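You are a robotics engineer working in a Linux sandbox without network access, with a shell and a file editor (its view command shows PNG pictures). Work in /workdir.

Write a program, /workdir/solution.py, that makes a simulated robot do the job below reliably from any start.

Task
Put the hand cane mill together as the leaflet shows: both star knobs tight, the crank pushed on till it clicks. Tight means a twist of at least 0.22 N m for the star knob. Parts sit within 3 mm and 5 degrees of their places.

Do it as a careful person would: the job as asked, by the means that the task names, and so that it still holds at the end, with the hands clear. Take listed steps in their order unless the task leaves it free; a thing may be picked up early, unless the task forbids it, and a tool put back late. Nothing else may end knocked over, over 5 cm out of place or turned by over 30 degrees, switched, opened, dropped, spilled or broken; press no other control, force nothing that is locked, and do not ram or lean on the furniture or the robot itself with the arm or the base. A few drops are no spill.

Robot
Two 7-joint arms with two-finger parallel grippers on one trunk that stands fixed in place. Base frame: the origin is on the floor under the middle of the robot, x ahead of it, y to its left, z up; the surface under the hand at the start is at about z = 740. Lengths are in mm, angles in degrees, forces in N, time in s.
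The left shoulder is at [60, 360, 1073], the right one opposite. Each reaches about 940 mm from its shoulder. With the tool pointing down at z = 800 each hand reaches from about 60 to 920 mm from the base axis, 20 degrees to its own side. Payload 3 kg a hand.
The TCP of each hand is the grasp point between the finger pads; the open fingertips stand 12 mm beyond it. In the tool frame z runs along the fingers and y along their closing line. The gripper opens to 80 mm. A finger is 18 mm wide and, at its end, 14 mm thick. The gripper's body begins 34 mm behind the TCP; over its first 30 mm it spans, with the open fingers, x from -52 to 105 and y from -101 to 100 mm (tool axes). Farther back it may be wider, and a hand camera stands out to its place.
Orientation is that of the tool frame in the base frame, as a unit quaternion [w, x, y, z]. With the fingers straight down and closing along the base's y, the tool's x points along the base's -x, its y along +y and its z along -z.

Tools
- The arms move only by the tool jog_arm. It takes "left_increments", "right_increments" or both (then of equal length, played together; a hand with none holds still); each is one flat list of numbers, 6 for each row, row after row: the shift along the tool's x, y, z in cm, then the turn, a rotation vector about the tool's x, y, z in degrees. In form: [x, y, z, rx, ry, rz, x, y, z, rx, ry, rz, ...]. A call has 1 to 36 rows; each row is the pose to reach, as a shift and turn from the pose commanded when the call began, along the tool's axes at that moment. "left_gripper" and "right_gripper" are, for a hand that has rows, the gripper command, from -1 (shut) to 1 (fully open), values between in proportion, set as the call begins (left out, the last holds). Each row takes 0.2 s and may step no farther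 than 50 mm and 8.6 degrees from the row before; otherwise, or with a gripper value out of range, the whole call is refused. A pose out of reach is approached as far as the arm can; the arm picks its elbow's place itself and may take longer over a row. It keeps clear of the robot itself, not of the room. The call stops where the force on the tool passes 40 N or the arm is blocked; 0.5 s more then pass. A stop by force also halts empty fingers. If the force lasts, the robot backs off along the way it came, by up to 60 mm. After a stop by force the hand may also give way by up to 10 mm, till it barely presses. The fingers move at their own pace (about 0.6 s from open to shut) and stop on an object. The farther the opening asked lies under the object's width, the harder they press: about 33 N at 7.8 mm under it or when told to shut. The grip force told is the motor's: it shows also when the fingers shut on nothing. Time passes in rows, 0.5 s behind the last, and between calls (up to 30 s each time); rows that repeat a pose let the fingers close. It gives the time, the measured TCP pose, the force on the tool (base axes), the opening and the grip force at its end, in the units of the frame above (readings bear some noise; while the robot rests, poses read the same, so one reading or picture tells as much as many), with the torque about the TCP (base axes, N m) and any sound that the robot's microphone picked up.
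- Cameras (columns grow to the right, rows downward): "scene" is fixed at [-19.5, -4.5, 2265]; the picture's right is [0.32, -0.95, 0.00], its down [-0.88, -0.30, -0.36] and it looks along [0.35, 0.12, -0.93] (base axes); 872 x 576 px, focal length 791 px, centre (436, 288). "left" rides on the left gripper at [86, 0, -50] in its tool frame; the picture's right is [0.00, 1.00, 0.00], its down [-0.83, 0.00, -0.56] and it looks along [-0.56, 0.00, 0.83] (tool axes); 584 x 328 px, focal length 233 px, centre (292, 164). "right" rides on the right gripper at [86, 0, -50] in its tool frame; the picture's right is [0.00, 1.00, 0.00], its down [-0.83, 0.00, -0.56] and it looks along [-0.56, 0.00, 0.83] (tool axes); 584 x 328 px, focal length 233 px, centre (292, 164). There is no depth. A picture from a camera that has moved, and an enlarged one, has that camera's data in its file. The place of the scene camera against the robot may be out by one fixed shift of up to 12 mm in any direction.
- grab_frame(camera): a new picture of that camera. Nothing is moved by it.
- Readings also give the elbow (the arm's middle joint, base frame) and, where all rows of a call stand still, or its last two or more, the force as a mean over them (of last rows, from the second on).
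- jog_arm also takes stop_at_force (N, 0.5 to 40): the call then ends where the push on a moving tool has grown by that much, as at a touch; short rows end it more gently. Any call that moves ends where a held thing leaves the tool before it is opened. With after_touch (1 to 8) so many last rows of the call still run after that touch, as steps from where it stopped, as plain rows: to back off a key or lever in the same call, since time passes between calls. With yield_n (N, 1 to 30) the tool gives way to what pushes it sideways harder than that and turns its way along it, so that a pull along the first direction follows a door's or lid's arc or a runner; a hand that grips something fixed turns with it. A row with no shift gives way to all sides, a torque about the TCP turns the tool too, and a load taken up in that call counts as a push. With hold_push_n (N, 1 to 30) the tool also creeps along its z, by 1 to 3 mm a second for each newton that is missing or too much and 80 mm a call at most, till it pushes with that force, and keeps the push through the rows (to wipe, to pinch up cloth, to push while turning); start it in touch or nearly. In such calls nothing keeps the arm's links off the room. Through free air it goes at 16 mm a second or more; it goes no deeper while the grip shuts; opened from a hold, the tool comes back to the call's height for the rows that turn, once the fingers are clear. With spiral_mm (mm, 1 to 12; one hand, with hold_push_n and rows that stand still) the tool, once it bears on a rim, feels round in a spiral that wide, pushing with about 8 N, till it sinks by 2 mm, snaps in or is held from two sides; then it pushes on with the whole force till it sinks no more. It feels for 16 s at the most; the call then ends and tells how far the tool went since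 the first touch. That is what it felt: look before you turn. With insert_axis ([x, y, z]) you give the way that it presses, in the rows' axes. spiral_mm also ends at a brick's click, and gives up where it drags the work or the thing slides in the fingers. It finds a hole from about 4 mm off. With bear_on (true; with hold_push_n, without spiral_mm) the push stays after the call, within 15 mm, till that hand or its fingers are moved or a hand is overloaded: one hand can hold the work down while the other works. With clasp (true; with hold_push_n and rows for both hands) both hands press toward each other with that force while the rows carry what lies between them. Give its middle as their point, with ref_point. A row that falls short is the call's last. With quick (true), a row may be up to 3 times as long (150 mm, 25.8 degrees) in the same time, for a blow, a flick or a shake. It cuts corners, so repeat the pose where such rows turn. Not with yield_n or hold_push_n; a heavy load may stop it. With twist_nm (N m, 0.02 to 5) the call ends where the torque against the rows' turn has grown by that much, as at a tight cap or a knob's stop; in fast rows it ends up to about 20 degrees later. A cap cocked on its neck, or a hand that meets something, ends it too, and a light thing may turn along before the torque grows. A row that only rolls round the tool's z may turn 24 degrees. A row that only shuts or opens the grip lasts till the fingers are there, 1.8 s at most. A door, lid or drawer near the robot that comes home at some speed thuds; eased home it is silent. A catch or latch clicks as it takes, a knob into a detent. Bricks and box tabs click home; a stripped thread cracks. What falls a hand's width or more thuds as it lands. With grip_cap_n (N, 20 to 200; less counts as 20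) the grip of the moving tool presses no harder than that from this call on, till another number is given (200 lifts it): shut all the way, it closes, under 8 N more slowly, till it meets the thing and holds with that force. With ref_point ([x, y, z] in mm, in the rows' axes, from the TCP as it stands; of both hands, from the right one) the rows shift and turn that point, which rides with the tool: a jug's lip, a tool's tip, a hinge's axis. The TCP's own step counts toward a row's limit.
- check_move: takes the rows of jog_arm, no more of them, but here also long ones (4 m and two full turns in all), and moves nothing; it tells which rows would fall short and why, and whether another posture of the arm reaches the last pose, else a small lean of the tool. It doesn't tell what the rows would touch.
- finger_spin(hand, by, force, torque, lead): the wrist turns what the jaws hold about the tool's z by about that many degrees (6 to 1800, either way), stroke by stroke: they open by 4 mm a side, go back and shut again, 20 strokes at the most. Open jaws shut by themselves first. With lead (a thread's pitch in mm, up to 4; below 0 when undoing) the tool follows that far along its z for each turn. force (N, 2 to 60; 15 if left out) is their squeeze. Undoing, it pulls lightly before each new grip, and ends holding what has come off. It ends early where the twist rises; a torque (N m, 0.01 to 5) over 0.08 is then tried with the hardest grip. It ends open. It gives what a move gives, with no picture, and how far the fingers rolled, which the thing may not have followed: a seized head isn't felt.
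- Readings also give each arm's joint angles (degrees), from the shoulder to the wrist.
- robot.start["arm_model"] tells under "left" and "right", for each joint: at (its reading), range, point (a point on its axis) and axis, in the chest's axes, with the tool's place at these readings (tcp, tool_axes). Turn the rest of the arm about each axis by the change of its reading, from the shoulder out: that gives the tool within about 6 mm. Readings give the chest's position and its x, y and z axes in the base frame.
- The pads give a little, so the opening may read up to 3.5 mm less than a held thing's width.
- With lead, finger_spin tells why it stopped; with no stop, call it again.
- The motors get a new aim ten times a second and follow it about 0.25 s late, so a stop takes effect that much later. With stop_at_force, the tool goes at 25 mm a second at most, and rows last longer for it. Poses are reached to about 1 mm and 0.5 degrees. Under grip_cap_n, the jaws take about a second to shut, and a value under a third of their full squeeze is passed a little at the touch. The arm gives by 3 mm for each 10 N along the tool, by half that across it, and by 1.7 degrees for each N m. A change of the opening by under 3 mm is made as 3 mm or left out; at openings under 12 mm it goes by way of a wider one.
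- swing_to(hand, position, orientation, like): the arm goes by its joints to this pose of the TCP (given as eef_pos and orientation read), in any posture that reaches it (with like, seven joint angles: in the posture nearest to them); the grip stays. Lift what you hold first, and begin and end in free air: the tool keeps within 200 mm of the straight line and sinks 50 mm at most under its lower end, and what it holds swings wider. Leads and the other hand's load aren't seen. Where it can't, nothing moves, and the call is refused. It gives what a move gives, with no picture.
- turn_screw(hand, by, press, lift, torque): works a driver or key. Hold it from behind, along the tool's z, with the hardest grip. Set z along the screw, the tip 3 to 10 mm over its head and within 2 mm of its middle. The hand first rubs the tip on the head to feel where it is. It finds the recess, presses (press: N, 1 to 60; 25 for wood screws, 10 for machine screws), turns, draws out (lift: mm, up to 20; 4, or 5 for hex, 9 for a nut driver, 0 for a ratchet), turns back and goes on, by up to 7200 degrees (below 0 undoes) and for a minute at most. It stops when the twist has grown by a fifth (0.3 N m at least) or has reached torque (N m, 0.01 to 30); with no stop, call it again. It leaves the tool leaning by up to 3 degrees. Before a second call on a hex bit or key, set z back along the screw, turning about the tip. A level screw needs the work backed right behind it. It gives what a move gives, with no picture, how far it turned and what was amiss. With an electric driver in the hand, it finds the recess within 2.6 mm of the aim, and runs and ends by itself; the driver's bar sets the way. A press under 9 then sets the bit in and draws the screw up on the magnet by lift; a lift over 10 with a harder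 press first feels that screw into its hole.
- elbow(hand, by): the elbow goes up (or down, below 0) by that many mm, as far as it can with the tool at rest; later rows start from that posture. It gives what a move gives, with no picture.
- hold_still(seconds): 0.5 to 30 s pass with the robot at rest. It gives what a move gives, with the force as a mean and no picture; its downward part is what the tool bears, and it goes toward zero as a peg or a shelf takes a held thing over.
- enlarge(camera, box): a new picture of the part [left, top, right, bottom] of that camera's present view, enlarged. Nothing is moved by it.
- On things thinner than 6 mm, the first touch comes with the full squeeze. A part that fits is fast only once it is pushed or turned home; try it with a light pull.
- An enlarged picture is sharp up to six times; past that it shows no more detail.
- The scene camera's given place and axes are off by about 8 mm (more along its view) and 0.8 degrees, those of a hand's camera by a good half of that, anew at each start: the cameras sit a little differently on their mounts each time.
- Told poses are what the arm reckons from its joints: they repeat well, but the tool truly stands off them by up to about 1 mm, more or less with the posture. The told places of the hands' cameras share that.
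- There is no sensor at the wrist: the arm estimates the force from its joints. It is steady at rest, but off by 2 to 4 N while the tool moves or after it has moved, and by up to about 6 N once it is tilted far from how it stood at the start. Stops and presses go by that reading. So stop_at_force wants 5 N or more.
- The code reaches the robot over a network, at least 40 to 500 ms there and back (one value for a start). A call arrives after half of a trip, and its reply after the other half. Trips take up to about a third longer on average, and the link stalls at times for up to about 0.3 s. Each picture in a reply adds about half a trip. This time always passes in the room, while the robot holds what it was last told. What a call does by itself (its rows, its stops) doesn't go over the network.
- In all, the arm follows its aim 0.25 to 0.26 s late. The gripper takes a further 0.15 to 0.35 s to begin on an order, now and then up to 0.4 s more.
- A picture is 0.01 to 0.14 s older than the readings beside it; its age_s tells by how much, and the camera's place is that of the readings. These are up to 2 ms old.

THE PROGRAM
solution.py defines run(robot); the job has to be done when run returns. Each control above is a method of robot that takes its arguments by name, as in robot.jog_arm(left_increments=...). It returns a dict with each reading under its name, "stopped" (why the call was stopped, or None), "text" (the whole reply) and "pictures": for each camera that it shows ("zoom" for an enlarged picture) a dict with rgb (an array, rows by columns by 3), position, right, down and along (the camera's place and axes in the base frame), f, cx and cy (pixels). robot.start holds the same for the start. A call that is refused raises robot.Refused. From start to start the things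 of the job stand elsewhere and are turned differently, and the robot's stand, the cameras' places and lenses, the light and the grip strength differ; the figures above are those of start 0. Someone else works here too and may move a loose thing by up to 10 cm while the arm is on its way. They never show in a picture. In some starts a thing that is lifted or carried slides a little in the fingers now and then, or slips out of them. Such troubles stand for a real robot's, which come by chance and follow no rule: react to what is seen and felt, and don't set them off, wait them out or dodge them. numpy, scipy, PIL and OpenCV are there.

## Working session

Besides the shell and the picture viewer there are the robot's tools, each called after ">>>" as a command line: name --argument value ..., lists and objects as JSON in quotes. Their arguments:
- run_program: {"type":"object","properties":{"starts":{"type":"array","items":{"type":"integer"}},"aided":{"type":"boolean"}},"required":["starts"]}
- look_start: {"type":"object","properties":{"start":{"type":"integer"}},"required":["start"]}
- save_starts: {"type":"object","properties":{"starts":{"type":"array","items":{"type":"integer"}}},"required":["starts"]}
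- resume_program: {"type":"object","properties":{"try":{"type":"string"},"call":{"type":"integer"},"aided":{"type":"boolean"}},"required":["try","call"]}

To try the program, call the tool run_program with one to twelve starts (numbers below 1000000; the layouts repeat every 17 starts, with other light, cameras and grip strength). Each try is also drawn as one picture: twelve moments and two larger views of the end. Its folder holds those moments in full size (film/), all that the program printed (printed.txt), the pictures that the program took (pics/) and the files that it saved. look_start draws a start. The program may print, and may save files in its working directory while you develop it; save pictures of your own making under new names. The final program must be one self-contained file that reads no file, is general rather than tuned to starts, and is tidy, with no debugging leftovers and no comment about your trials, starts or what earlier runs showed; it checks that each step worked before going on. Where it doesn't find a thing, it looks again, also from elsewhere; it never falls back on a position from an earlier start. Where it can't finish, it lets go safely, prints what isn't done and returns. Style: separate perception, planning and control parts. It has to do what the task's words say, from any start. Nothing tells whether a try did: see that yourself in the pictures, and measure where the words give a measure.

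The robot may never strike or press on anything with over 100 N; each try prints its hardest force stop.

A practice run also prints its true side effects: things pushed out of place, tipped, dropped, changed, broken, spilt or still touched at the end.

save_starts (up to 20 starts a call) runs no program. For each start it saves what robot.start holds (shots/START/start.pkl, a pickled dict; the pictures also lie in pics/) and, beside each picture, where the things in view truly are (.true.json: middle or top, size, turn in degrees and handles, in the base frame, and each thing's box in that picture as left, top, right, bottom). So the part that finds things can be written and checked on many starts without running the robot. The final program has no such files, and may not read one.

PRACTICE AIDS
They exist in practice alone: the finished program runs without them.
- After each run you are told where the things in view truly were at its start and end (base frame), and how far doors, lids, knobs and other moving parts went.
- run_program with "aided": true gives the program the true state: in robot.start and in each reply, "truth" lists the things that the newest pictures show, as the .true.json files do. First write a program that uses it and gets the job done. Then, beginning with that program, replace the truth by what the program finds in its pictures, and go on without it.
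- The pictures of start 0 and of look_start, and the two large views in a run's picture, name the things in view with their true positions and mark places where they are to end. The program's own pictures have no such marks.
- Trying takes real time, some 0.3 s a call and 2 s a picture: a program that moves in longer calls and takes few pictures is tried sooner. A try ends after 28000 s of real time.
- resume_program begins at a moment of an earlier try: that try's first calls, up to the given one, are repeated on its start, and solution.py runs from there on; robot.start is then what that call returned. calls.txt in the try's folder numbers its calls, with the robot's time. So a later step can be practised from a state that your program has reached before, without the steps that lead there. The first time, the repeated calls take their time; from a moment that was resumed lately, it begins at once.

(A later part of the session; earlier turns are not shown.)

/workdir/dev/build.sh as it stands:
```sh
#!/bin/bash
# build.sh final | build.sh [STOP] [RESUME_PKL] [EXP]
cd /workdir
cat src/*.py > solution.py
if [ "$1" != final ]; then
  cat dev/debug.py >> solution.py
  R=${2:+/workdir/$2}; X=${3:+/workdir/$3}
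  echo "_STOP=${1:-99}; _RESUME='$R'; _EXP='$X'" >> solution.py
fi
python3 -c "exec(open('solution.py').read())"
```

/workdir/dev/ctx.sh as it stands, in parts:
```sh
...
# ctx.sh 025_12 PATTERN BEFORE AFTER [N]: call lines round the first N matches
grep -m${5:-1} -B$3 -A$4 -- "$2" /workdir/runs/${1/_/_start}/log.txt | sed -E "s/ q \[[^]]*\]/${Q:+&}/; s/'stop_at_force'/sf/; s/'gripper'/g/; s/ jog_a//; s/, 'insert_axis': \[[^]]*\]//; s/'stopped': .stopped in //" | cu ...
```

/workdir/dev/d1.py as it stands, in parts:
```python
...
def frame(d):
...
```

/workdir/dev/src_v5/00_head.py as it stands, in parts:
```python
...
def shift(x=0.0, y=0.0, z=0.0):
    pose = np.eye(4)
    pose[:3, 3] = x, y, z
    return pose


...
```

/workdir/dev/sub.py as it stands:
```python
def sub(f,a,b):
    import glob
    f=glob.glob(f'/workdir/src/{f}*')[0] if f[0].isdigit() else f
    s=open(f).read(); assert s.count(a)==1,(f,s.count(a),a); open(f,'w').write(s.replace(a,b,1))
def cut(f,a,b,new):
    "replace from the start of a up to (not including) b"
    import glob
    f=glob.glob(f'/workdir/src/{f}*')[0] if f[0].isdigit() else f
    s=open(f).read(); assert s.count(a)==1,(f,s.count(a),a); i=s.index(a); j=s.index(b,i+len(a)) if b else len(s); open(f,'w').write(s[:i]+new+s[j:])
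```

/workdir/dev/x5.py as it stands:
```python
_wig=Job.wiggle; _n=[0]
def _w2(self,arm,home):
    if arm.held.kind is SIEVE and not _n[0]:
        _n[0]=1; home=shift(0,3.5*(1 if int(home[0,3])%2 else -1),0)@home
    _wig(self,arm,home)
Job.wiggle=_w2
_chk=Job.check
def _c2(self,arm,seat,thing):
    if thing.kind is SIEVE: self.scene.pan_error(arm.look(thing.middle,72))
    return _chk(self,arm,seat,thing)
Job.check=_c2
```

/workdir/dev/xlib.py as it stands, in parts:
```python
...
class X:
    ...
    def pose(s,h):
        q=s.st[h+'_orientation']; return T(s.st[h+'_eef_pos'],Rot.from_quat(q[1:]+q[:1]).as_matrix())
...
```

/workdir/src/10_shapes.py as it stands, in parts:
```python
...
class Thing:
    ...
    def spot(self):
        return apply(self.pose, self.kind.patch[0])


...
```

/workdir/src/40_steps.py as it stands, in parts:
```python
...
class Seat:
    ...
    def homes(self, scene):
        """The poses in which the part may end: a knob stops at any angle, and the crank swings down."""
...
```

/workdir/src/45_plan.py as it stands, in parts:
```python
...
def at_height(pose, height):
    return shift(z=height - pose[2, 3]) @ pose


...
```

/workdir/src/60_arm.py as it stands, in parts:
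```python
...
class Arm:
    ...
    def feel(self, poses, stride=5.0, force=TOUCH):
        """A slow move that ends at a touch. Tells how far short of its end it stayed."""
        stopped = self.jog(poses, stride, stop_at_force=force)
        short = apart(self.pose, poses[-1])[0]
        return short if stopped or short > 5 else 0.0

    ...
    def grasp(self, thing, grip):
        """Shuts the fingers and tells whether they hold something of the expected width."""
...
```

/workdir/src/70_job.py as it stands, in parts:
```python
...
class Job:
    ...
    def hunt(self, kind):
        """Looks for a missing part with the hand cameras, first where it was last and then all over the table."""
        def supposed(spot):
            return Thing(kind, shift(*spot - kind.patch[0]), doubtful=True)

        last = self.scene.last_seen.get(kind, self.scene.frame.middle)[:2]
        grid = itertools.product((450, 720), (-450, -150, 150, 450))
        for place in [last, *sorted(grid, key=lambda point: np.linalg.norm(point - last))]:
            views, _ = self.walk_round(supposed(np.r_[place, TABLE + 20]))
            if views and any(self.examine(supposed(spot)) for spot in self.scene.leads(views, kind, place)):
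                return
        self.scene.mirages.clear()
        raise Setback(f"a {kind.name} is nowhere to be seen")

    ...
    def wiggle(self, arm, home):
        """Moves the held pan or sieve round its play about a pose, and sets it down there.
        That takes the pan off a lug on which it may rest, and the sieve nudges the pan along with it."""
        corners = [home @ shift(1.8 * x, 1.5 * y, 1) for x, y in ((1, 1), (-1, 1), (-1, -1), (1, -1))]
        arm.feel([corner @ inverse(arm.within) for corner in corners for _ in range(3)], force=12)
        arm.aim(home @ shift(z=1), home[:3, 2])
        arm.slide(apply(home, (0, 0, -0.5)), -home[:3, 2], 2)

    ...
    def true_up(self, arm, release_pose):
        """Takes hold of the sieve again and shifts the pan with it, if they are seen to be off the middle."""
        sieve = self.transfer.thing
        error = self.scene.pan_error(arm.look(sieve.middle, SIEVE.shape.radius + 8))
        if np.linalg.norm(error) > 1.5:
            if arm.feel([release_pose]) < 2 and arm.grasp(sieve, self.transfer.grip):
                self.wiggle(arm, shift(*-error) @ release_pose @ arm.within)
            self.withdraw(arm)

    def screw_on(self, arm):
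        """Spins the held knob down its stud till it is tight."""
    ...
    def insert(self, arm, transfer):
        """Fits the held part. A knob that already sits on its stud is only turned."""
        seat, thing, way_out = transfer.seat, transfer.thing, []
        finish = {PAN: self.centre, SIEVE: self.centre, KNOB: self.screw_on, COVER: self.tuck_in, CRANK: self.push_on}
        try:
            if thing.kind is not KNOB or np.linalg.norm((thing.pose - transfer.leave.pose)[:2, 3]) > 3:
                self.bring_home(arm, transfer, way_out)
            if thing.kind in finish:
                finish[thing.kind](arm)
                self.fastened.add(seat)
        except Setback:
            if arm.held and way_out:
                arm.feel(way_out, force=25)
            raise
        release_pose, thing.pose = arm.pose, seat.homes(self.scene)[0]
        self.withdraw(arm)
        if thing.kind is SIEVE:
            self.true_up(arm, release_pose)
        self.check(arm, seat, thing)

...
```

```bash
cd /workdir && for f in runs/046_*/log.txt; do echo "$(echo $f | cut -d/ -f2) $(grep -h '^calib' $f | awk '{print $9,$10}' | tr -d '[\n') $(grep -h '^pan_error\|^confirm pulp' $f | cut -c1-32| tr '\n' '|')"; done; sed -n '/STEP 1/,$p' runs/046_start50/log.txt | grep -v '^  File\|^    \|^Traceback' | sed "s/'stop_at_force'/sf/; s/'gripper'/g/; s/ jog_a//; s/ q \[[^]]*\]//; s/ M \[[^]]*\]//" | cut -c1-150 | tail -62
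```

```text
046_start36 614.58 170.04614.16 169.55 pan_error [-0.4 -1.9 0.0]|pan_error [-0.4 -1.9 0.0]|confirm pulp s True 0.66 vis 0.8|
046_start41 576.34 50.45576.48 50.98 pan_error [-0.6 -4.0 0.0]|
046_start42 591.85 193.30592.68 192.61 pan_error [0.9 0.4 0.0]|pan_error [0.9 0.6 0.0]|confirm pulp s True 0.71 vis 0.7|
046_start47 548.85 87.14548.13 87.89 pan_error [0.4 -1.0 0.0]|pan_error [0.5 -1.0 0.0]|confirm pulp s True 0.64 vis 0.8|
046_start50 552.35 167.90551.47 169.46 
046_start54 586.23 233.27585.35 233.86 pan_error [-0.1 2.1 0.0]|pan_error [0.1 2.0 -0.0]|confirm pulp s True 0.70 vis 0.7|
046_start55 533.39 162.63533.20 163.35 pan_error [-0.7 3.1 -0.0]|pan_error [0.0 0.1 -0.0]|confirm pulp s True 0.84 vis 0.8|
046_start56 622.71 179.90621.43 179.82 pan_error [-0.5 -2.7 0.0]|pan_error [-0.5 -2.5 0.0]|confirm pulp s True 0.65 vis 0.8|
==== STEP 1 pulp sieve call 124 t 219.2
PLAN short roller left MOVE from [613 467] to [425 -158 763] cost 2+2 w 43.6 lean 0
  126 224s r n9  [416.2 71.0 1080.5] F [0 1 0] w 12.6 
  127 229s r swing n0  [99.6 -689.8 1132.8] F [-1 -0 -0] w 12.6 
  128 233s l swing n0  [606.8 480.4 1080.1] F [-0 0 -1] w 16.0 
  129 236s l n10 {g: 1.0} [618.2 483.2 885.6] F [1 -0 0] w 80.0 
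  131 242s l n25 {g: 1.0} [604.5 470.3 885.8] F [1 1 -1] w 80.0 
  132 244s l n4 {g: 1.0} [602.1 470.6 885.5] F [1 1 -1] w 80.0 
  134 248s l n16 {g: 1.0} [603.9 484.4 885.9] F [-2 -1 -1] w 80.0 
identify short  [589 550 776] True short  0.40 [613 474 776] up [0.00 -0.00 1.00] truth-est [-0.4 1.2 0.2] tilt 90 <11>
PLAN pulp sieve left MOVE from [481 512] to [360 -180 740] cost 22+8 w 4.8 lean 48
  137 261s l n36 {g: -0.53} [480.0 515.3 860.6] F [1 1 -1] w 19.2 
  138 262s l n3 {g: -0.53} [479.5 516.0 822.2] F [2 0 0] w 19.2 
inspect pulp s  0.60 [-3.0 -3.0 -0.0 0.0 -0.0 -0.2] truth-est [-0.2 -0.1 -0.3] tilt 0 <12>
touch_up short  [1.1 -0.6 -0.0 0.0 -0.0 0.3]
PLAN short roller left MOVE from [617 464] to [425 -158 763] cost 2+2 w 43.6 lean 0
  142 271s l n28 {g: 0.45} [601.9 480.0 990.1] F [0 0 1] w 58.0 
  143 274s l n14 {g: 0.45} [614.6 476.5 845.6] F [2 -0 -0] w 58.0 
inspect short   0.45 [-1.4 0.6 0.0 0.0 0.0 -0.4] truth-est [-0.1 1.3 0.2] tilt 90 <13>
  145 279s l n15 {sf: 8.0} [612.7 475.9 781.5] F [0 -0 0] w 58.0 
  146 281s l n1 {'grip_cap_n': 200, g: -1.0} [612.8 475.5 781.3] F [0 -0 0] w 42.0 
  147 282s l n5  [612.5 476.1 846.6] F [1 1 -6] w 42.0 
  148 290s l n36  [421.0 -149.1 824.8] F [1 -2 -4] w 42.0 
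  149 291s l n1  [418.2 -147.4 812.6] F [-0 0 -5] w 42.0 
held short  0.49 [-0.1 -0.1 -0.3 0.2 0.4 -0.1] truth-est [0.1 2.0 -0.5] tilt 92 <14>
  151 296s l n16 {sf: 8.0} [419.3 -148.7 768.0] F [0 0 -5] w 42.0 
  152 297s l n1 {g: 0.45} [419.5 -149.2 767.8] F [-0 0 -0] w 58.0 
  153 299s l n4  [418.9 -148.4 833.2] F [1 0 -1] w 58.0 
PLAN pulp sieve left seat from [484 510] to [552 169 761] cost 2+0 w 4.8 lean 0
  155 308s l n36 {g: -0.53} [484.0 515.7 892.7] F [-1 1 -0] w 19.0 
  156 309s l n5 {g: -0.53} [482.6 516.4 823.1] F [1 -1 -1] w 19.0 
inspect pulp s  0.63 [-0.2 -0.1 -0.0 -0.0 0.0 -0.1] truth-est [-0.1 -0.3 -0.3] tilt 0 <15>
  159 314s l n15 {sf: 8.0} [482.8 516.9 757.1] F [1 0 0] w 19.0 
  160 315s l n1 {'grip_cap_n': 200, g: -1.0} [482.9 516.8 756.9] F [1 0 0] w 5.4 
  161 317s l n5  [482.4 516.6 821.9] F [2 1 -1] w 5.4 
  162 321s l n18  [551.9 174.4 965.8] F [1 0 -1] w 5.4 
held pulp s 0.65 [-0.6 0.1 0.1 -0.2 0.1 -0.2] truth-est [-0.2 0.5 -0.1] tilt 1 <16>
remeasure juice  True [0.6 0.3 -0.1 -0.0 -0.0 -0.0]
  164 323s l n2 {sf: 8.0} [552.0 177.2 966.9] F [1 2 -1] w 5.4 
  165 324s l n1 {sf: 8.0} [551.0 177.2 966.9] F [0 2 -2] w 5.4 
  166 332s l n35 {sf: 8.0} [551.0 177.0 796.0] F [1 2 2] w 5.4 
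held pulp s 0.45 [0.1 -0.0 0.1 0.0 -0.1 -0.0] truth-est [-0.3 -0.1 1.1] tilt 0 <17>
remeasure juice  False [0.0 -0.0 0.0 0.0 -0.0 -0.0]
  168 333s l n2 {sf: 8.0} [551.7 176.1 796.7] F [-0 3 0] w 5.4 
  169 336s l n8 {sf: 8.0} [552.1 175.7 778.9] F [1 -2 1] w 5.4 
held pulp s 0.49 [0.0 0.0 -0.0 0.0 0.0 -0.1] truth-est [-0.4 0.2 1.3] tilt 0 <18>
remeasure frame True [0.3 -0.2 -0.2 -0.0 -0.0 -0.0]
  171 338s l n12 {sf: 12} [551.5 178.4 778.9] F [-0 -2 1] w 5.4 ## {'stopped': "stopped in row 8 (left hand): TOUCH"}
  172 340s l n2 {sf: 8.0} [551.2 178.0 779.1] F [2 -6 -2] w 5.4 
  173 340s l n1 {sf: 8.0} [551.1 178.5 778.9] F [-0 -8 -2] w 5.4 
  174 341s l n1 {sf: 8.0} [551.6 179.1 778.8] F [-1 -11 -2] w 5.4 
  175 342s l n1 {sf: 8.0} [551.7 179.4 778.7] F [2 -9 0] w 5.4 
  176 344s l n1 {g: -0.68} [551.6 179.5 778.8] F [1 0 -0] w 13.4 
  177 348s l n14  [552.0 183.4 964.7] F [0 -0 -1] w 13.4 
!! SETBACK the left hand did not arrive: out of reach
  178 350s l n8  [551.7 183.3 1080.2] F [0 -1 -1] w 13.4 
  179 353s l swing n0  [99.9 689.9 1132.9] F [1 -0 0] w 13.4 
==== STEP 2 low bearing block call 180 t 353.3
SystemExit: stop
```

```bash
cd /workdir && for s in 36 54 56 41 55; do echo == $s; grep -m1 -B4 -A12 '^pan_error' runs/046_start$s/log.txt | sed "s/'stop_at_force'/sf/; s/'gripper'/g/; s/ jog_a//; s/ q \[[^]]*\]//; s/ M \[[^]]*\]//" | cut -c1-140; done
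```

```text
== 36
  150 219s l n1 {sf: 8.0} [614.1 171.7 780.0] F [-5 10 1] w 5.5 
  151 220s l n1 {sf: 8.0} [614.0 171.7 779.9] F [-4 9 2] w 5.5 
  152 221s l n1 {g: -0.68} [614.1 171.6 779.8] F [-1 2 0] w 13.4 
  153 224s l n14  [615.6 167.3 966.2] F [-0 1 -0] w 13.4 
pan_error [-0.4 -1.9 0.0]
  156 230s l n36 {sf: 8.0} [614.5 169.0 851.0] F [-1 -0 2] w 13.4 ## {'stopped': "stopped in row 25 (left hand): TOUCH"}
  157 231s l n1 {g: -0.68} [614.5 169.0 851.0] F [-1 -0 2] w 13.4 
  158 233s l n9  [615.3 169.5 966.7] F [-1 0 -2] w 13.4 
pan_error [-0.4 -1.9 0.0]
confirm pulp s True 0.66 vis 0.82 [-2.0 0.2 -0.0 0.1 -0.0 -0.5] truth-est [-1.0 -1.3 -0.2] tilt 0 <14>
==== STEP 2 low bearing block call 162 t 233.4
  163 236s l n8  [589.6 178.4 1080.4] F [-1 1 0] w 13.4 
  164 240s l swing n0  [99.8 689.7 1132.6] F [-0 1 -0] w 13.4 
Traceback (most recent call last):
  File "solution.py", line 2432, in run
    _run(r)
    ~~~~^^^
== 54
  106 167s l n1 {sf: 8.0} [585.7 243.1 779.9] F [-2 -5 -3] w 5.2 
  107 168s l n1 {sf: 8.0} [585.7 243.2 779.9] F [-1 -5 -3] w 5.2 
  108 169s l n1 {g: -0.68} [585.8 243.3 779.9] F [-1 -0 -2] w 13.2 
  109 172s l n14  [586.5 245.4 965.3] F [-1 0 -0] w 13.2 
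pan_error [-0.1 2.1 0.0]
  112 181s l n36 {sf: 8.0} [586.3 242.6 789.3] F [-1 -1 -1] w 13.2 
  113 182s l n2 {sf: 8.0} [585.5 243.7 780.8] F [-0 -1 1] w 13.2 
  114 183s l n1 {'grip_cap_n': 200, g: -1.0} [585.5 243.8 780.8] F [0 -0 1] w 5.2 
  115 186s l n12 {sf: 12} [584.5 239.1 780.8] F [-1 -0 -1] w 5.2 
  116 187s l n2 {sf: 8.0} [586.0 240.5 781.1] F [-1 -1 -1] w 5.2 
  117 188s l n1 {sf: 8.0} [585.7 241.3 780.9] F [-1 -1 -1] w 5.2 
  118 189s l n1 {sf: 8.0} [585.9 241.3 780.7] F [-2 -2 4] w 5.2 
  119 190s l n1 {g: -0.68} [585.8 241.5 780.7] F [-1 -1 -1] w 13.2 
  120 194s l n14  [585.4 239.8 964.6] F [1 2 -1] w 13.2 
pan_error [0.1 2.0 -0.0]
confirm pulp s True 0.70 vis 0.73 [-17.4 0.3 -0.1 -1.3 0.3 179.9] truth-est [-0.3 -0.4 -0.1] tilt 0 <13>
==== STEP 2 low bearing block call 124 t 193.7
== 56
  108 205s l n1 {sf: 8.0} [621.5 181.4 780.1] F [-4 6 -1] w 5.4 
  109 206s l n1 {sf: 8.0} [621.5 181.4 780.1] F [-4 7 1] w 5.4 
  110 208s l n1 {g: -0.68} [621.5 181.4 780.1] F [-0 0 -0] w 13.4 
  111 212s l n14  [622.4 178.1 965.4] F [0 -1 -0] w 13.4 
pan_error [-0.5 -2.7 0.0]
  114 219s l n36 {sf: 8.0} [621.8 179.1 850.9] F [0 1 2] w 13.4 ## {'stopped': "stopped in row 25 (left hand): TOUCH"}
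  115 220s l n1 {g: -0.68} [621.8 179.2 851.0] F [0 1 2] w 13.4 
  116 223s l n9  [621.2 179.5 967.0] F [1 1 -1] w 13.4 
pan_error [-0.5 -2.5 0.0]
confirm pulp s True 0.65 vis 0.83 [-2.9 -0.2 0.0 0.1 0.0 -0.4] truth-est [-0.5 -0.1 0.3] tilt 0 <13>
==== STEP 2 low bearing block call 120 t 222.7
  121 228s l n8  [592.1 189.1 1080.0] F [0 -1 0] w 13.4 
  122 231s l swing n0  [99.7 690.2 1133.1] F [1 -0 1] w 13.4 
Traceback (most recent call last):
  File "solution.py", line 2432, in run
    _run(r)
    ~~~~^^^
== 41
  124 198s r n1 {sf: 8.0} [576.3 46.8 780.3] F [-1 1 1] w 5.2 
  125 198s r n1 {sf: 8.0} [575.7 46.8 780.2] F [-2 0 4] w 5.2 
  126 200s r n1 {g: -0.68} [575.7 46.7 778.9] F [-2 1 0] w 13.2 
  127 203s r n14  [574.4 44.7 966.2] F [-2 0 -0] w 13.2 
pan_error [-0.6 -4.0 0.0]
  130 211s r n36 {sf: 8.0} [577.3 47.1 789.5] F [-0 1 1] w 13.2 
  131 212s r n2 {sf: 8.0} [575.2 46.5 780.1] F [-0 1 1] w 13.2 
  132 214s r n1 {'grip_cap_n': 200, g: -1.0} [575.3 46.6 780.2] F [-0 1 1] w 5.2 
  133 217s r n13 {sf: 12} [578.1 50.0 780.8] F [-2 -6 1] w 5.2 
  134 218s r n2 {sf: 8.0} [578.0 50.0 780.8] F [0 -8 0] w 5.2 
  135 218s r n1 {sf: 8.0} [577.5 49.9 780.8] F [4 -8 -0] w 5.2 
  136 219s r n1 {sf: 8.0} [576.7 50.0 780.9] F [5 -9 -1] w 5.2 
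  137 220s r n1 {sf: 8.0} [576.7 50.0 780.9] F [5 -9 -1] w 5.2 
  138 221s r n1 {sf: 8.0} [576.6 50.1 780.8] F [6 -11 -1] w 5.2 
  139 222s r n1 {sf: 8.0} [576.7 50.3 780.7] F [4 -13 1] w 5.2 
  140 224s r n1 {g: -0.68} [576.7 50.3 780.8] F [-1 0 1] w 13.2 
  141 227s r n14  [571.7 55.7 965.9] F [-1 0 0] w 13.2 
== 55
  109 196s l n1 {sf: 8.0} [533.1 173.0 780.7] F [1 -2 -3] w 5.2 
  110 197s l n1 {sf: 8.0} [533.3 172.8 780.4] F [-0 -1 3] w 5.2 
  111 199s l n1 {g: -0.68} [533.0 173.3 780.0] F [0 -2 1] w 13.2 
  112 203s l n14  [533.3 172.6 966.0] F [-0 0 0] w 13.2 
pan_error [-0.7 3.1 -0.0]
  115 212s l n36 {sf: 8.0} [532.8 172.8 790.6] F [0 0 -1] w 13.2 
  116 213s l n2 {sf: 8.0} [532.3 172.9 780.3] F [-0 -0 1] w 13.2 
  117 214s l n1 {'grip_cap_n': 200, g: -1.0} [532.3 173.0 780.3] F [-1 0 1] w 5.2 
  118 218s l n13 {sf: 12} [533.1 167.9 780.7] F [0 2 -0] w 5.2 
  119 219s l n2 {sf: 8.0} [534.2 169.3 781.6] F [-1 1 -1] w 5.2 
  120 220s l n1 {sf: 8.0} [533.8 170.4 781.5] F [-0 1 -1] w 5.2 
  121 221s l n1 {sf: 8.0} [534.2 169.1 781.6] F [-1 1 0] w 5.2 
  122 222s l n1 {sf: 8.0} [534.2 170.3 782.2] F [-1 1 -0] w 5.2 
  123 223s l n1 {sf: 8.0} [532.9 170.2 782.0] F [0 1 -0] w 5.2 
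  124 224s l n2 {sf: 8.0} [533.2 170.1 780.5] F [0 1 3] w 5.2 
  125 226s l n1 {g: -0.68} [533.1 170.1 779.3] F [0 1 0] w 13.2 
  126 229s l n14  [531.2 167.8 967.5] F [0 1 -1] w 13.2 
```

```bash
cd /workdir && dev/py - <<'E'
from sub import *
sub('70','''        if np.linalg.norm(error) > 1.5:
            if arm.feel([release_pose]) < 2 and arm.grasp(sieve, self.transfer.grip):
                self.wiggle(arm, shift(*-error) @ release_pose @ arm.within)
''','''        if np.linalg.norm(error) > 1.5:
            goal = shift(*-error) @ release_pose
            way_in = [at_height(goal, arm.pose[2, 3]), shift(z=30) @ goal, shift(z=20) @ release_pose, release_pose]
            if arm.feel(way_in) < 2 and arm.grasp(sieve, self.transfer.grip):
                self.wiggle(arm, goal @ arm.within)
''')
sub('70','''        release_pose, thing.pose = arm.pose, seat.homes(self.scene)[0]
''','''        release_pose = arm.pose
        thing.pose, thing.doubtful = seat.homes(self.scene)[0], True
''')
sub('70','''        """Looks for a missing part with the hand cameras, first where it was last and then all over the table."""''',
'''        """Looks for a missing part with the hand cameras: where it was last, at the mill, then all over the table."""''')
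sub('70','''        last = self.scene.last_seen.get(kind, self.scene.frame.middle)[:2]
        grid = itertools.product((450, 720), (-450, -150, 150, 450))
        for place in [last, *sorted(grid, key=lambda point: np.linalg.norm(point - last))]:
''','''        likely = [spot[:2] for spot in (self.scene.last_seen.get(kind), self.scene.frame.middle) if spot is not None]
        grid = itertools.product((450, 720), (-450, -150, 150, 450))
        for place in likely + sorted(grid, key=lambda point: np.linalg.norm(point - likely[0])):
''')
E
grep -n "doubtful" src/*.py | cut -c1-170; bash dev/build.sh 2 "" dev/x5.py
```

```text
src/10_shapes.py:169:    of them it explained. A doubtful thing has to be looked at from several sides before it is taken."""
src/10_shapes.py:175:    doubtful: bool = False
src/35_scene.py:127:        if not thing.doubtful:
src/35_scene.py:149:                self.things += [replace(thing, doubtful=tumbled or thing.kind in HARD_TO_TELL) for thing in found]
src/45_plan.py:265:        tall_part_astray = self.scene.missing([COVER, PAN]) or thing.doubtful and thing.kind in (COVER, PAN)
src/70_job.py:118:            return Thing(kind, shift(*spot - kind.patch[0]), doubtful=True)
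src/70_job.py:130:        """Examines the doubtful parts of a kind. Tells whether none of that kind is missing then."""
src/70_job.py:132:            if thing.doubtful and thing in self.scene.things:
src/70_job.py:195:        thing.doubtful = not seen or hold.pose[2, 2] < 0.999 or not in_place(thing.pose, [hold.pose])
src/70_job.py:309:        thing.pose, thing.doubtful = seat.homes(self.scene)[0], True
src/70_job.py:346:        if transfer.thing.doubtful:
```

>>> run_program --starts '[36,56,54]' --aided true

```text
start 36: the program ran to its end; ended at 252 s after 178 calls; force stops 0; side effects: none; picture: runs/047_start36/film.png
truly, at the start (base frame, mm): juice pan middle [450.0, 291.0, 752.0], turned -43.0 degrees; pulp sieve middle [651.0, 596.0, 750.0], turned -52.0 degrees; low bearing block middle [603.0, -355.0, 749.0], turned 15.0 degrees; tall bearing block middle [651.0, -267.0, 764.0], turned 83.0 degrees; pinned bearing block middle [822.0, -10.0, 755.0], turned -27.0 degrees; rubber buffer middle [659.0, -17.0, 748.0], turned -142.0 degrees; low bearing block middle [650.0, 30.0, 749.0], turned -103.0 degrees; tall bearing block middle [898.0, -185.0, 764.0], turned 166.0 degrees; pinned bearing block middle [498.0, -24.0, 755.0], turned -165.0 degrees; rubber buffer middle [730.0, -140.0, 748.0], turned 179.0 degrees; short roller middle [726.0, 360.0, 776.0], turned 4.0 degrees; long roller middle [811.0, 353.0, 776.0], turned 4.0 degrees; bridge plate middle [796.0, 119.0, 759.0], turned -70.0 degrees; gear cover middle [861.0, 562.0, 811.0], turned -56.0 degrees; star knob middle [690.0, -78.0, 754.0], turned -124.0 degrees; star knob middle [385.0, -149.0, 754.0], turned 118.0 degrees
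truly, at the end (base frame, mm): juice pan middle [614.0, 167.0, 762.0], turned -93.0 degrees; pulp sieve middle [615.0, 167.0, 772.0], turned -93.0 degrees; low bearing block middle [603.0, -355.0, 749.0], turned 15.0 degrees; tall bearing block middle [651.0, -267.0, 764.0], turned 83.0 degrees; pinned bearing block middle [822.0, -10.0, 755.0], turned -27.0 degrees; rubber buffer middle [659.0, -17.0, 748.0], turned -142.0 degrees; low bearing block middle [650.0, 30.0, 749.0], turned -103.0 degrees; tall bearing block middle [898.0, -185.0, 764.0], turned 166.0 degrees; pinned bearing block middle [498.0, -24.0, 755.0], turned -165.0 degrees; rubber buffer middle [730.0, -140.0, 748.0], turned 179.0 degrees; short roller middle [726.0, 360.0, 776.0], turned 4.0 degrees; long roller middle [811.0, 353.0, 776.0], turned 4.0 degrees; bridge plate middle [796.0, 119.0, 759.0], turned -70.0 degrees; gear cover middle [861.0, 562.0, 811.0], turned -56.0 degrees; star knob middle [690.0, -78.0, 754.0], turned -124.0 degrees; star knob middle [385.0, -149.0, 754.0], turned 118.0 degrees
Not fitted: low bearing block, low bearing block, short roller, tall bearing block, tall bearing block, long roller, pinned bearing block, pinned bearing block, rubber buffer, rubber buffer, bridge plate, star knob, star knob, gear cover, crank.
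EXC SystemExit('stop')
filled 2 cpu 23 wall 181 rss 178

start 56: the program ran to its end; ended at 487 s after 235 calls; force stops 0; side effects: none; picture: runs/047_start56/film.png
truly, at the start (base frame, mm): juice pan middle [407.0, 314.0, 752.0], turned 125.0 degrees; pulp sieve middle [537.0, 515.0, 750.0], turned 32.0 degrees; low bearing block middle [528.0, -3.0, 749.0], turned -8.0 degrees; tall bearing block middle [675.0, -38.0, 764.0], turned 178.0 degrees; pinned bearing block middle [710.0, 65.0, 755.0], turned 165.0 degrees; rubber buffer middle [631.0, 29.0, 748.0], turned 145.0 degrees; low bearing block middle [604.0, -65.0, 749.0], turned 88.0 degrees; tall bearing block middle [867.0, -307.0, 764.0], turned 164.0 degrees; pinned bearing block middle [452.0, 177.0, 755.0], turned 9.0 degrees; rubber buffer middle [456.0, -191.0, 748.0], turned -116.0 degrees; short roller middle [694.0, 396.0, 776.0], turned 21.0 degrees; long roller middle [777.0, 413.0, 776.0], turned 21.0 degrees; bridge plate middle [794.0, 143.0, 759.0], turned -73.0 degrees; gear cover middle [721.0, 572.0, 811.0], turned -115.0 degrees; star knob middle [844.0, -8.0, 754.0], turned 26.0 degrees; star knob middle [480.0, -253.0, 754.0], turned -118.0 degrees
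truly, at the end (base frame, mm): juice pan middle [622.0, 180.0, 762.0], turned 95.0 degrees; pulp sieve middle [621.0, 181.0, 772.0], turned -85.0 degrees; low bearing block middle [528.0, -3.0, 749.0], turned -8.0 degrees; tall bearing block middle [675.0, -38.0, 764.0], turned 178.0 degrees; pinned bearing block middle [710.0, 65.0, 755.0], turned 165.0 degrees; rubber buffer middle [631.0, 29.0, 748.0], turned 145.0 degrees; low bearing block middle [604.0, -65.0, 749.0], turned 88.0 degrees; tall bearing block middle [867.0, -307.0, 764.0], turned 164.0 degrees; pinned bearing block middle [452.0, 177.0, 755.0], turned 9.0 degrees; rubber buffer middle [456.0, -191.0, 748.0], turned -116.0 degrees; short roller middle [694.0, 396.0, 776.0], turned 21.0 degrees; long roller middle [777.0, 413.0, 776.0], turned 21.0 degrees; bridge plate middle [794.0, 143.0, 759.0], turned -73.0 degrees; gear cover middle [721.0, 572.0, 811.0], turned -115.0 degrees; star knob middle [844.0, -8.0, 754.0], turned 26.0 degrees; star knob middle [480.0, -253.0, 754.0], turned -118.0 degrees
Not fitted: low bearing block, low bearing block, short roller, tall bearing block, tall bearing block, long roller, pinned bearing block, pinned bearing block, rubber buffer, rubber buffer, bridge plate, star knob, star knob, gear cover, crank.
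EXC SystemExit('stop')
filled 2 cpu 30 wall 352 rss 208

start 54: the program ran to its end; ended at 193 s after 123 calls; force stops 0; side effects: none; picture: runs/047_start54/film.png
truly, at the start (base frame, mm): juice pan middle [408.0, 289.0, 752.0], turned 3.0 degrees; pulp sieve middle [606.0, 702.0, 750.0], turned -82.0 degrees; low bearing block middle [453.0, -258.0, 749.0], turned 125.0 degrees; tall bearing block middle [732.0, -252.0, 764.0], turned 23.0 degrees; pinned bearing block middle [561.0, 38.0, 755.0], turned -115.0 degrees; rubber buffer middle [581.0, -163.0, 748.0], turned 174.0 degrees; low bearing block middle [351.0, 24.0, 749.0], turned -108.0 degrees; tall bearing block middle [520.0, -68.0, 764.0], turned -108.0 degrees; pinned bearing block middle [458.0, 160.0, 755.0], turned 131.0 degrees; rubber buffer middle [802.0, 2.0, 748.0], turned -73.0 degrees; short roller middle [611.0, 478.0, 776.0], turned -28.0 degrees; long roller middle [679.0, 428.0, 776.0], turned -28.0 degrees; bridge plate middle [703.0, 83.0, 759.0], turned -75.0 degrees; gear cover middle [833.0, 609.0, 811.0], turned 28.0 degrees; star knob middle [622.0, 98.0, 754.0], turned -5.0 degrees; star knob middle [424.0, -144.0, 754.0], turned 83.0 degrees
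truly, at the end (base frame, mm): juice pan middle [586.0, 233.0, 762.0], turned -90.0 degrees; pulp sieve middle [587.0, 234.0, 772.0], turned -90.0 degrees; low bearing block middle [453.0, -258.0, 749.0], turned 125.0 degrees; tall bearing block middle [732.0, -252.0, 764.0], turned 23.0 degrees; pinned bearing block middle [561.0, 38.0, 755.0], turned -115.0 degrees; rubber buffer middle [581.0, -163.0, 748.0], turned 174.0 degrees; low bearing block middle [351.0, 24.0, 749.0], turned -108.0 degrees; tall bearing block middle [520.0, -68.0, 764.0], turned -108.0 degrees; pinned bearing block middle [458.0, 160.0, 755.0], turned 131.0 degrees; rubber buffer middle [802.0, 2.0, 748.0], turned -73.0 degrees; short roller middle [611.0, 478.0, 776.0], turned -28.0 degrees; long roller middle [679.0, 428.0, 776.0], turned -28.0 degrees; bridge plate middle [703.0, 83.0, 759.0], turned -75.0 degrees; gear cover middle [833.0, 609.0, 811.0], turned 28.0 degrees; star knob middle [622.0, 98.0, 754.0], turned -5.0 degrees; star knob middle [424.0, -144.0, 754.0], turned 83.0 degrees
Not fitted: low bearing block, low bearing block, short roller, tall bearing block, tall bearing block, long roller, pinned bearing block, pinned bearing block, rubber buffer, rubber buffer, bridge plate, star knob, star knob, gear cover, crank.
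EXC SystemExit('stop')
filled 2 cpu 16 wall 146 rss 214
```

```bash
cd /workdir && for s in 36; do echo == $s; grep -m1 -B7 -A16 '^pan_error' runs/047_start$s/log.txt | sed "s/'stop_at_force'/sf/; s/'gripper'/g/; s/ jog_a//; s/ q \[[^]]*\]//; s/ M \[[^]]*\]//" | cut -c1-140; done; grep -h "^pan_error\|^calib\|SETBACK" runs/047_start5[46]/log.txt runs/047_start36/log.txt| cut -c1-120
```

```text
== 36
  151 214s l n1 {sf: 8.0} [614.4 171.4 780.2] F [-3 4 0] w 5.5 
  152 215s l n1 {sf: 8.0} [614.6 171.4 780.3] F [-3 4 1] w 5.5 
  153 216s l n1 {sf: 8.0} [614.5 171.4 780.3] F [-0 5 -1] w 5.5 
  154 217s l n1 {sf: 8.0} [614.4 171.3 780.3] F [-1 8 -0] w 5.5 
  155 217s l n1 {sf: 8.0} [614.5 171.2 780.2] F [0 8 1] w 5.5 
  156 219s l n1 {g: -0.68} [614.5 171.1 780.3] F [-1 1 -1] w 13.4 
  157 223s l n14  [613.1 169.1 965.3] F [0 0 0] w 13.4 
pan_error [-0.4 -1.5 0.0]
  160 231s l n36 {sf: 8.0} [613.9 171.1 796.8] F [-1 2 1] w 13.4 
  161 232s l n4 {sf: 8.0} [614.8 171.2 780.9] F [-1 3 2] w 13.4 
  162 233s l n1 {'grip_cap_n': 200, g: -1.0} [615.2 171.4 780.1] F [-0 1 3] w 5.5 
  163 236s l n12 {sf: 12} [612.9 171.3 780.6] F [-0 3 1] w 5.5 
  164 237s l n2 {sf: 8.0} [614.9 171.6 781.6] F [-2 1 0] w 5.5 
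  165 238s l n1 {sf: 8.0} [614.1 172.7 781.3] F [-1 -1 0] w 5.5 
  166 239s l n1 {sf: 8.0} [615.3 173.1 781.2] F [-2 0 1] w 5.5 
  167 239s l n1 {sf: 8.0} [614.3 172.6 782.1] F [-2 0 0] w 5.5 
  168 240s l n1 {sf: 8.0} [615.9 172.4 781.8] F [-3 0 0] w 5.5 
  169 241s l n2 {sf: 8.0} [616.1 172.2 780.2] F [-1 0 2] w 5.5 
  170 242s l n1 {g: -0.68} [616.1 172.3 780.2] F [-1 0 1] w 13.4 
  171 246s l n14  [615.2 174.3 966.3] F [-1 0 -0] w 13.4 
pan_error [0.9 -1.5 0.0]
confirm pulp s True 0.62 vis 0.73 [-7.7 0.2 -0.0 0.8 -0.0 179.9] truth-est [-1.2 -2.1 -0.3] tilt 0 <14>
==== STEP 2 low bearing block call 175 t 245.7
  176 249s l n8  [591.8 183.3 1080.0] F [-1 1 1] w 13.4 
calib [-1.29 -3.57 5.60 -0.19 0.50 -0.07] frame [586.15 233.47 739.62 0.00 0.00 -0.05] score 0.64 <1>
calib [1.70 0.40 6.45 -0.21 0.22 -0.16] frame [585.58 233.93 739.50 -0.00 0.00 -0.01] score 0.66 <2>
pan_error [-0.2 3.0 0.0]
pan_error [0.6 -0.1 -0.0]
calib [-0.30 1.99 -2.13 0.39 0.43 0.05] frame [622.71 179.78 739.80 0.01 -0.00 4.23] score 0.63 <1>
calib [-2.55 7.37 0.43 -0.58 0.33 0.16] frame [621.37 179.96 739.14 0.01 -0.00 4.26] score 0.64 <2>
!! SETBACK the left hand did not arrive: out of reach
!! SETBACK the pulp sieve does not sit in the fingers as it should
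!! SETBACK the pulp sieve slipped out of the fingers
pan_error [-0.6 1.1 -0.0]
pan_error [-0.6 1.4 -0.0]
calib [-2.63 -3.70 5.16 0.09 0.85 -0.23] frame [614.16 170.14 739.84 0.01 -0.01 -2.78] score 0.58 <1>
calib [2.00 0.27 10.30 0.05 -0.22 -0.19] frame [614.27 169.35 739.56 0.01 -0.01 -2.87] score 0.64 <2>
pan_error [-0.4 -1.5 0.0]
pan_error [0.9 -1.5 0.0]
```

```bash
cd /workdir && bash dev/build.sh final && awk 'length>120' solution.py; rm -rf dev/src_v6; cp -r src dev/src_v6; bash dev/build.sh
```

```text
(no output)
```

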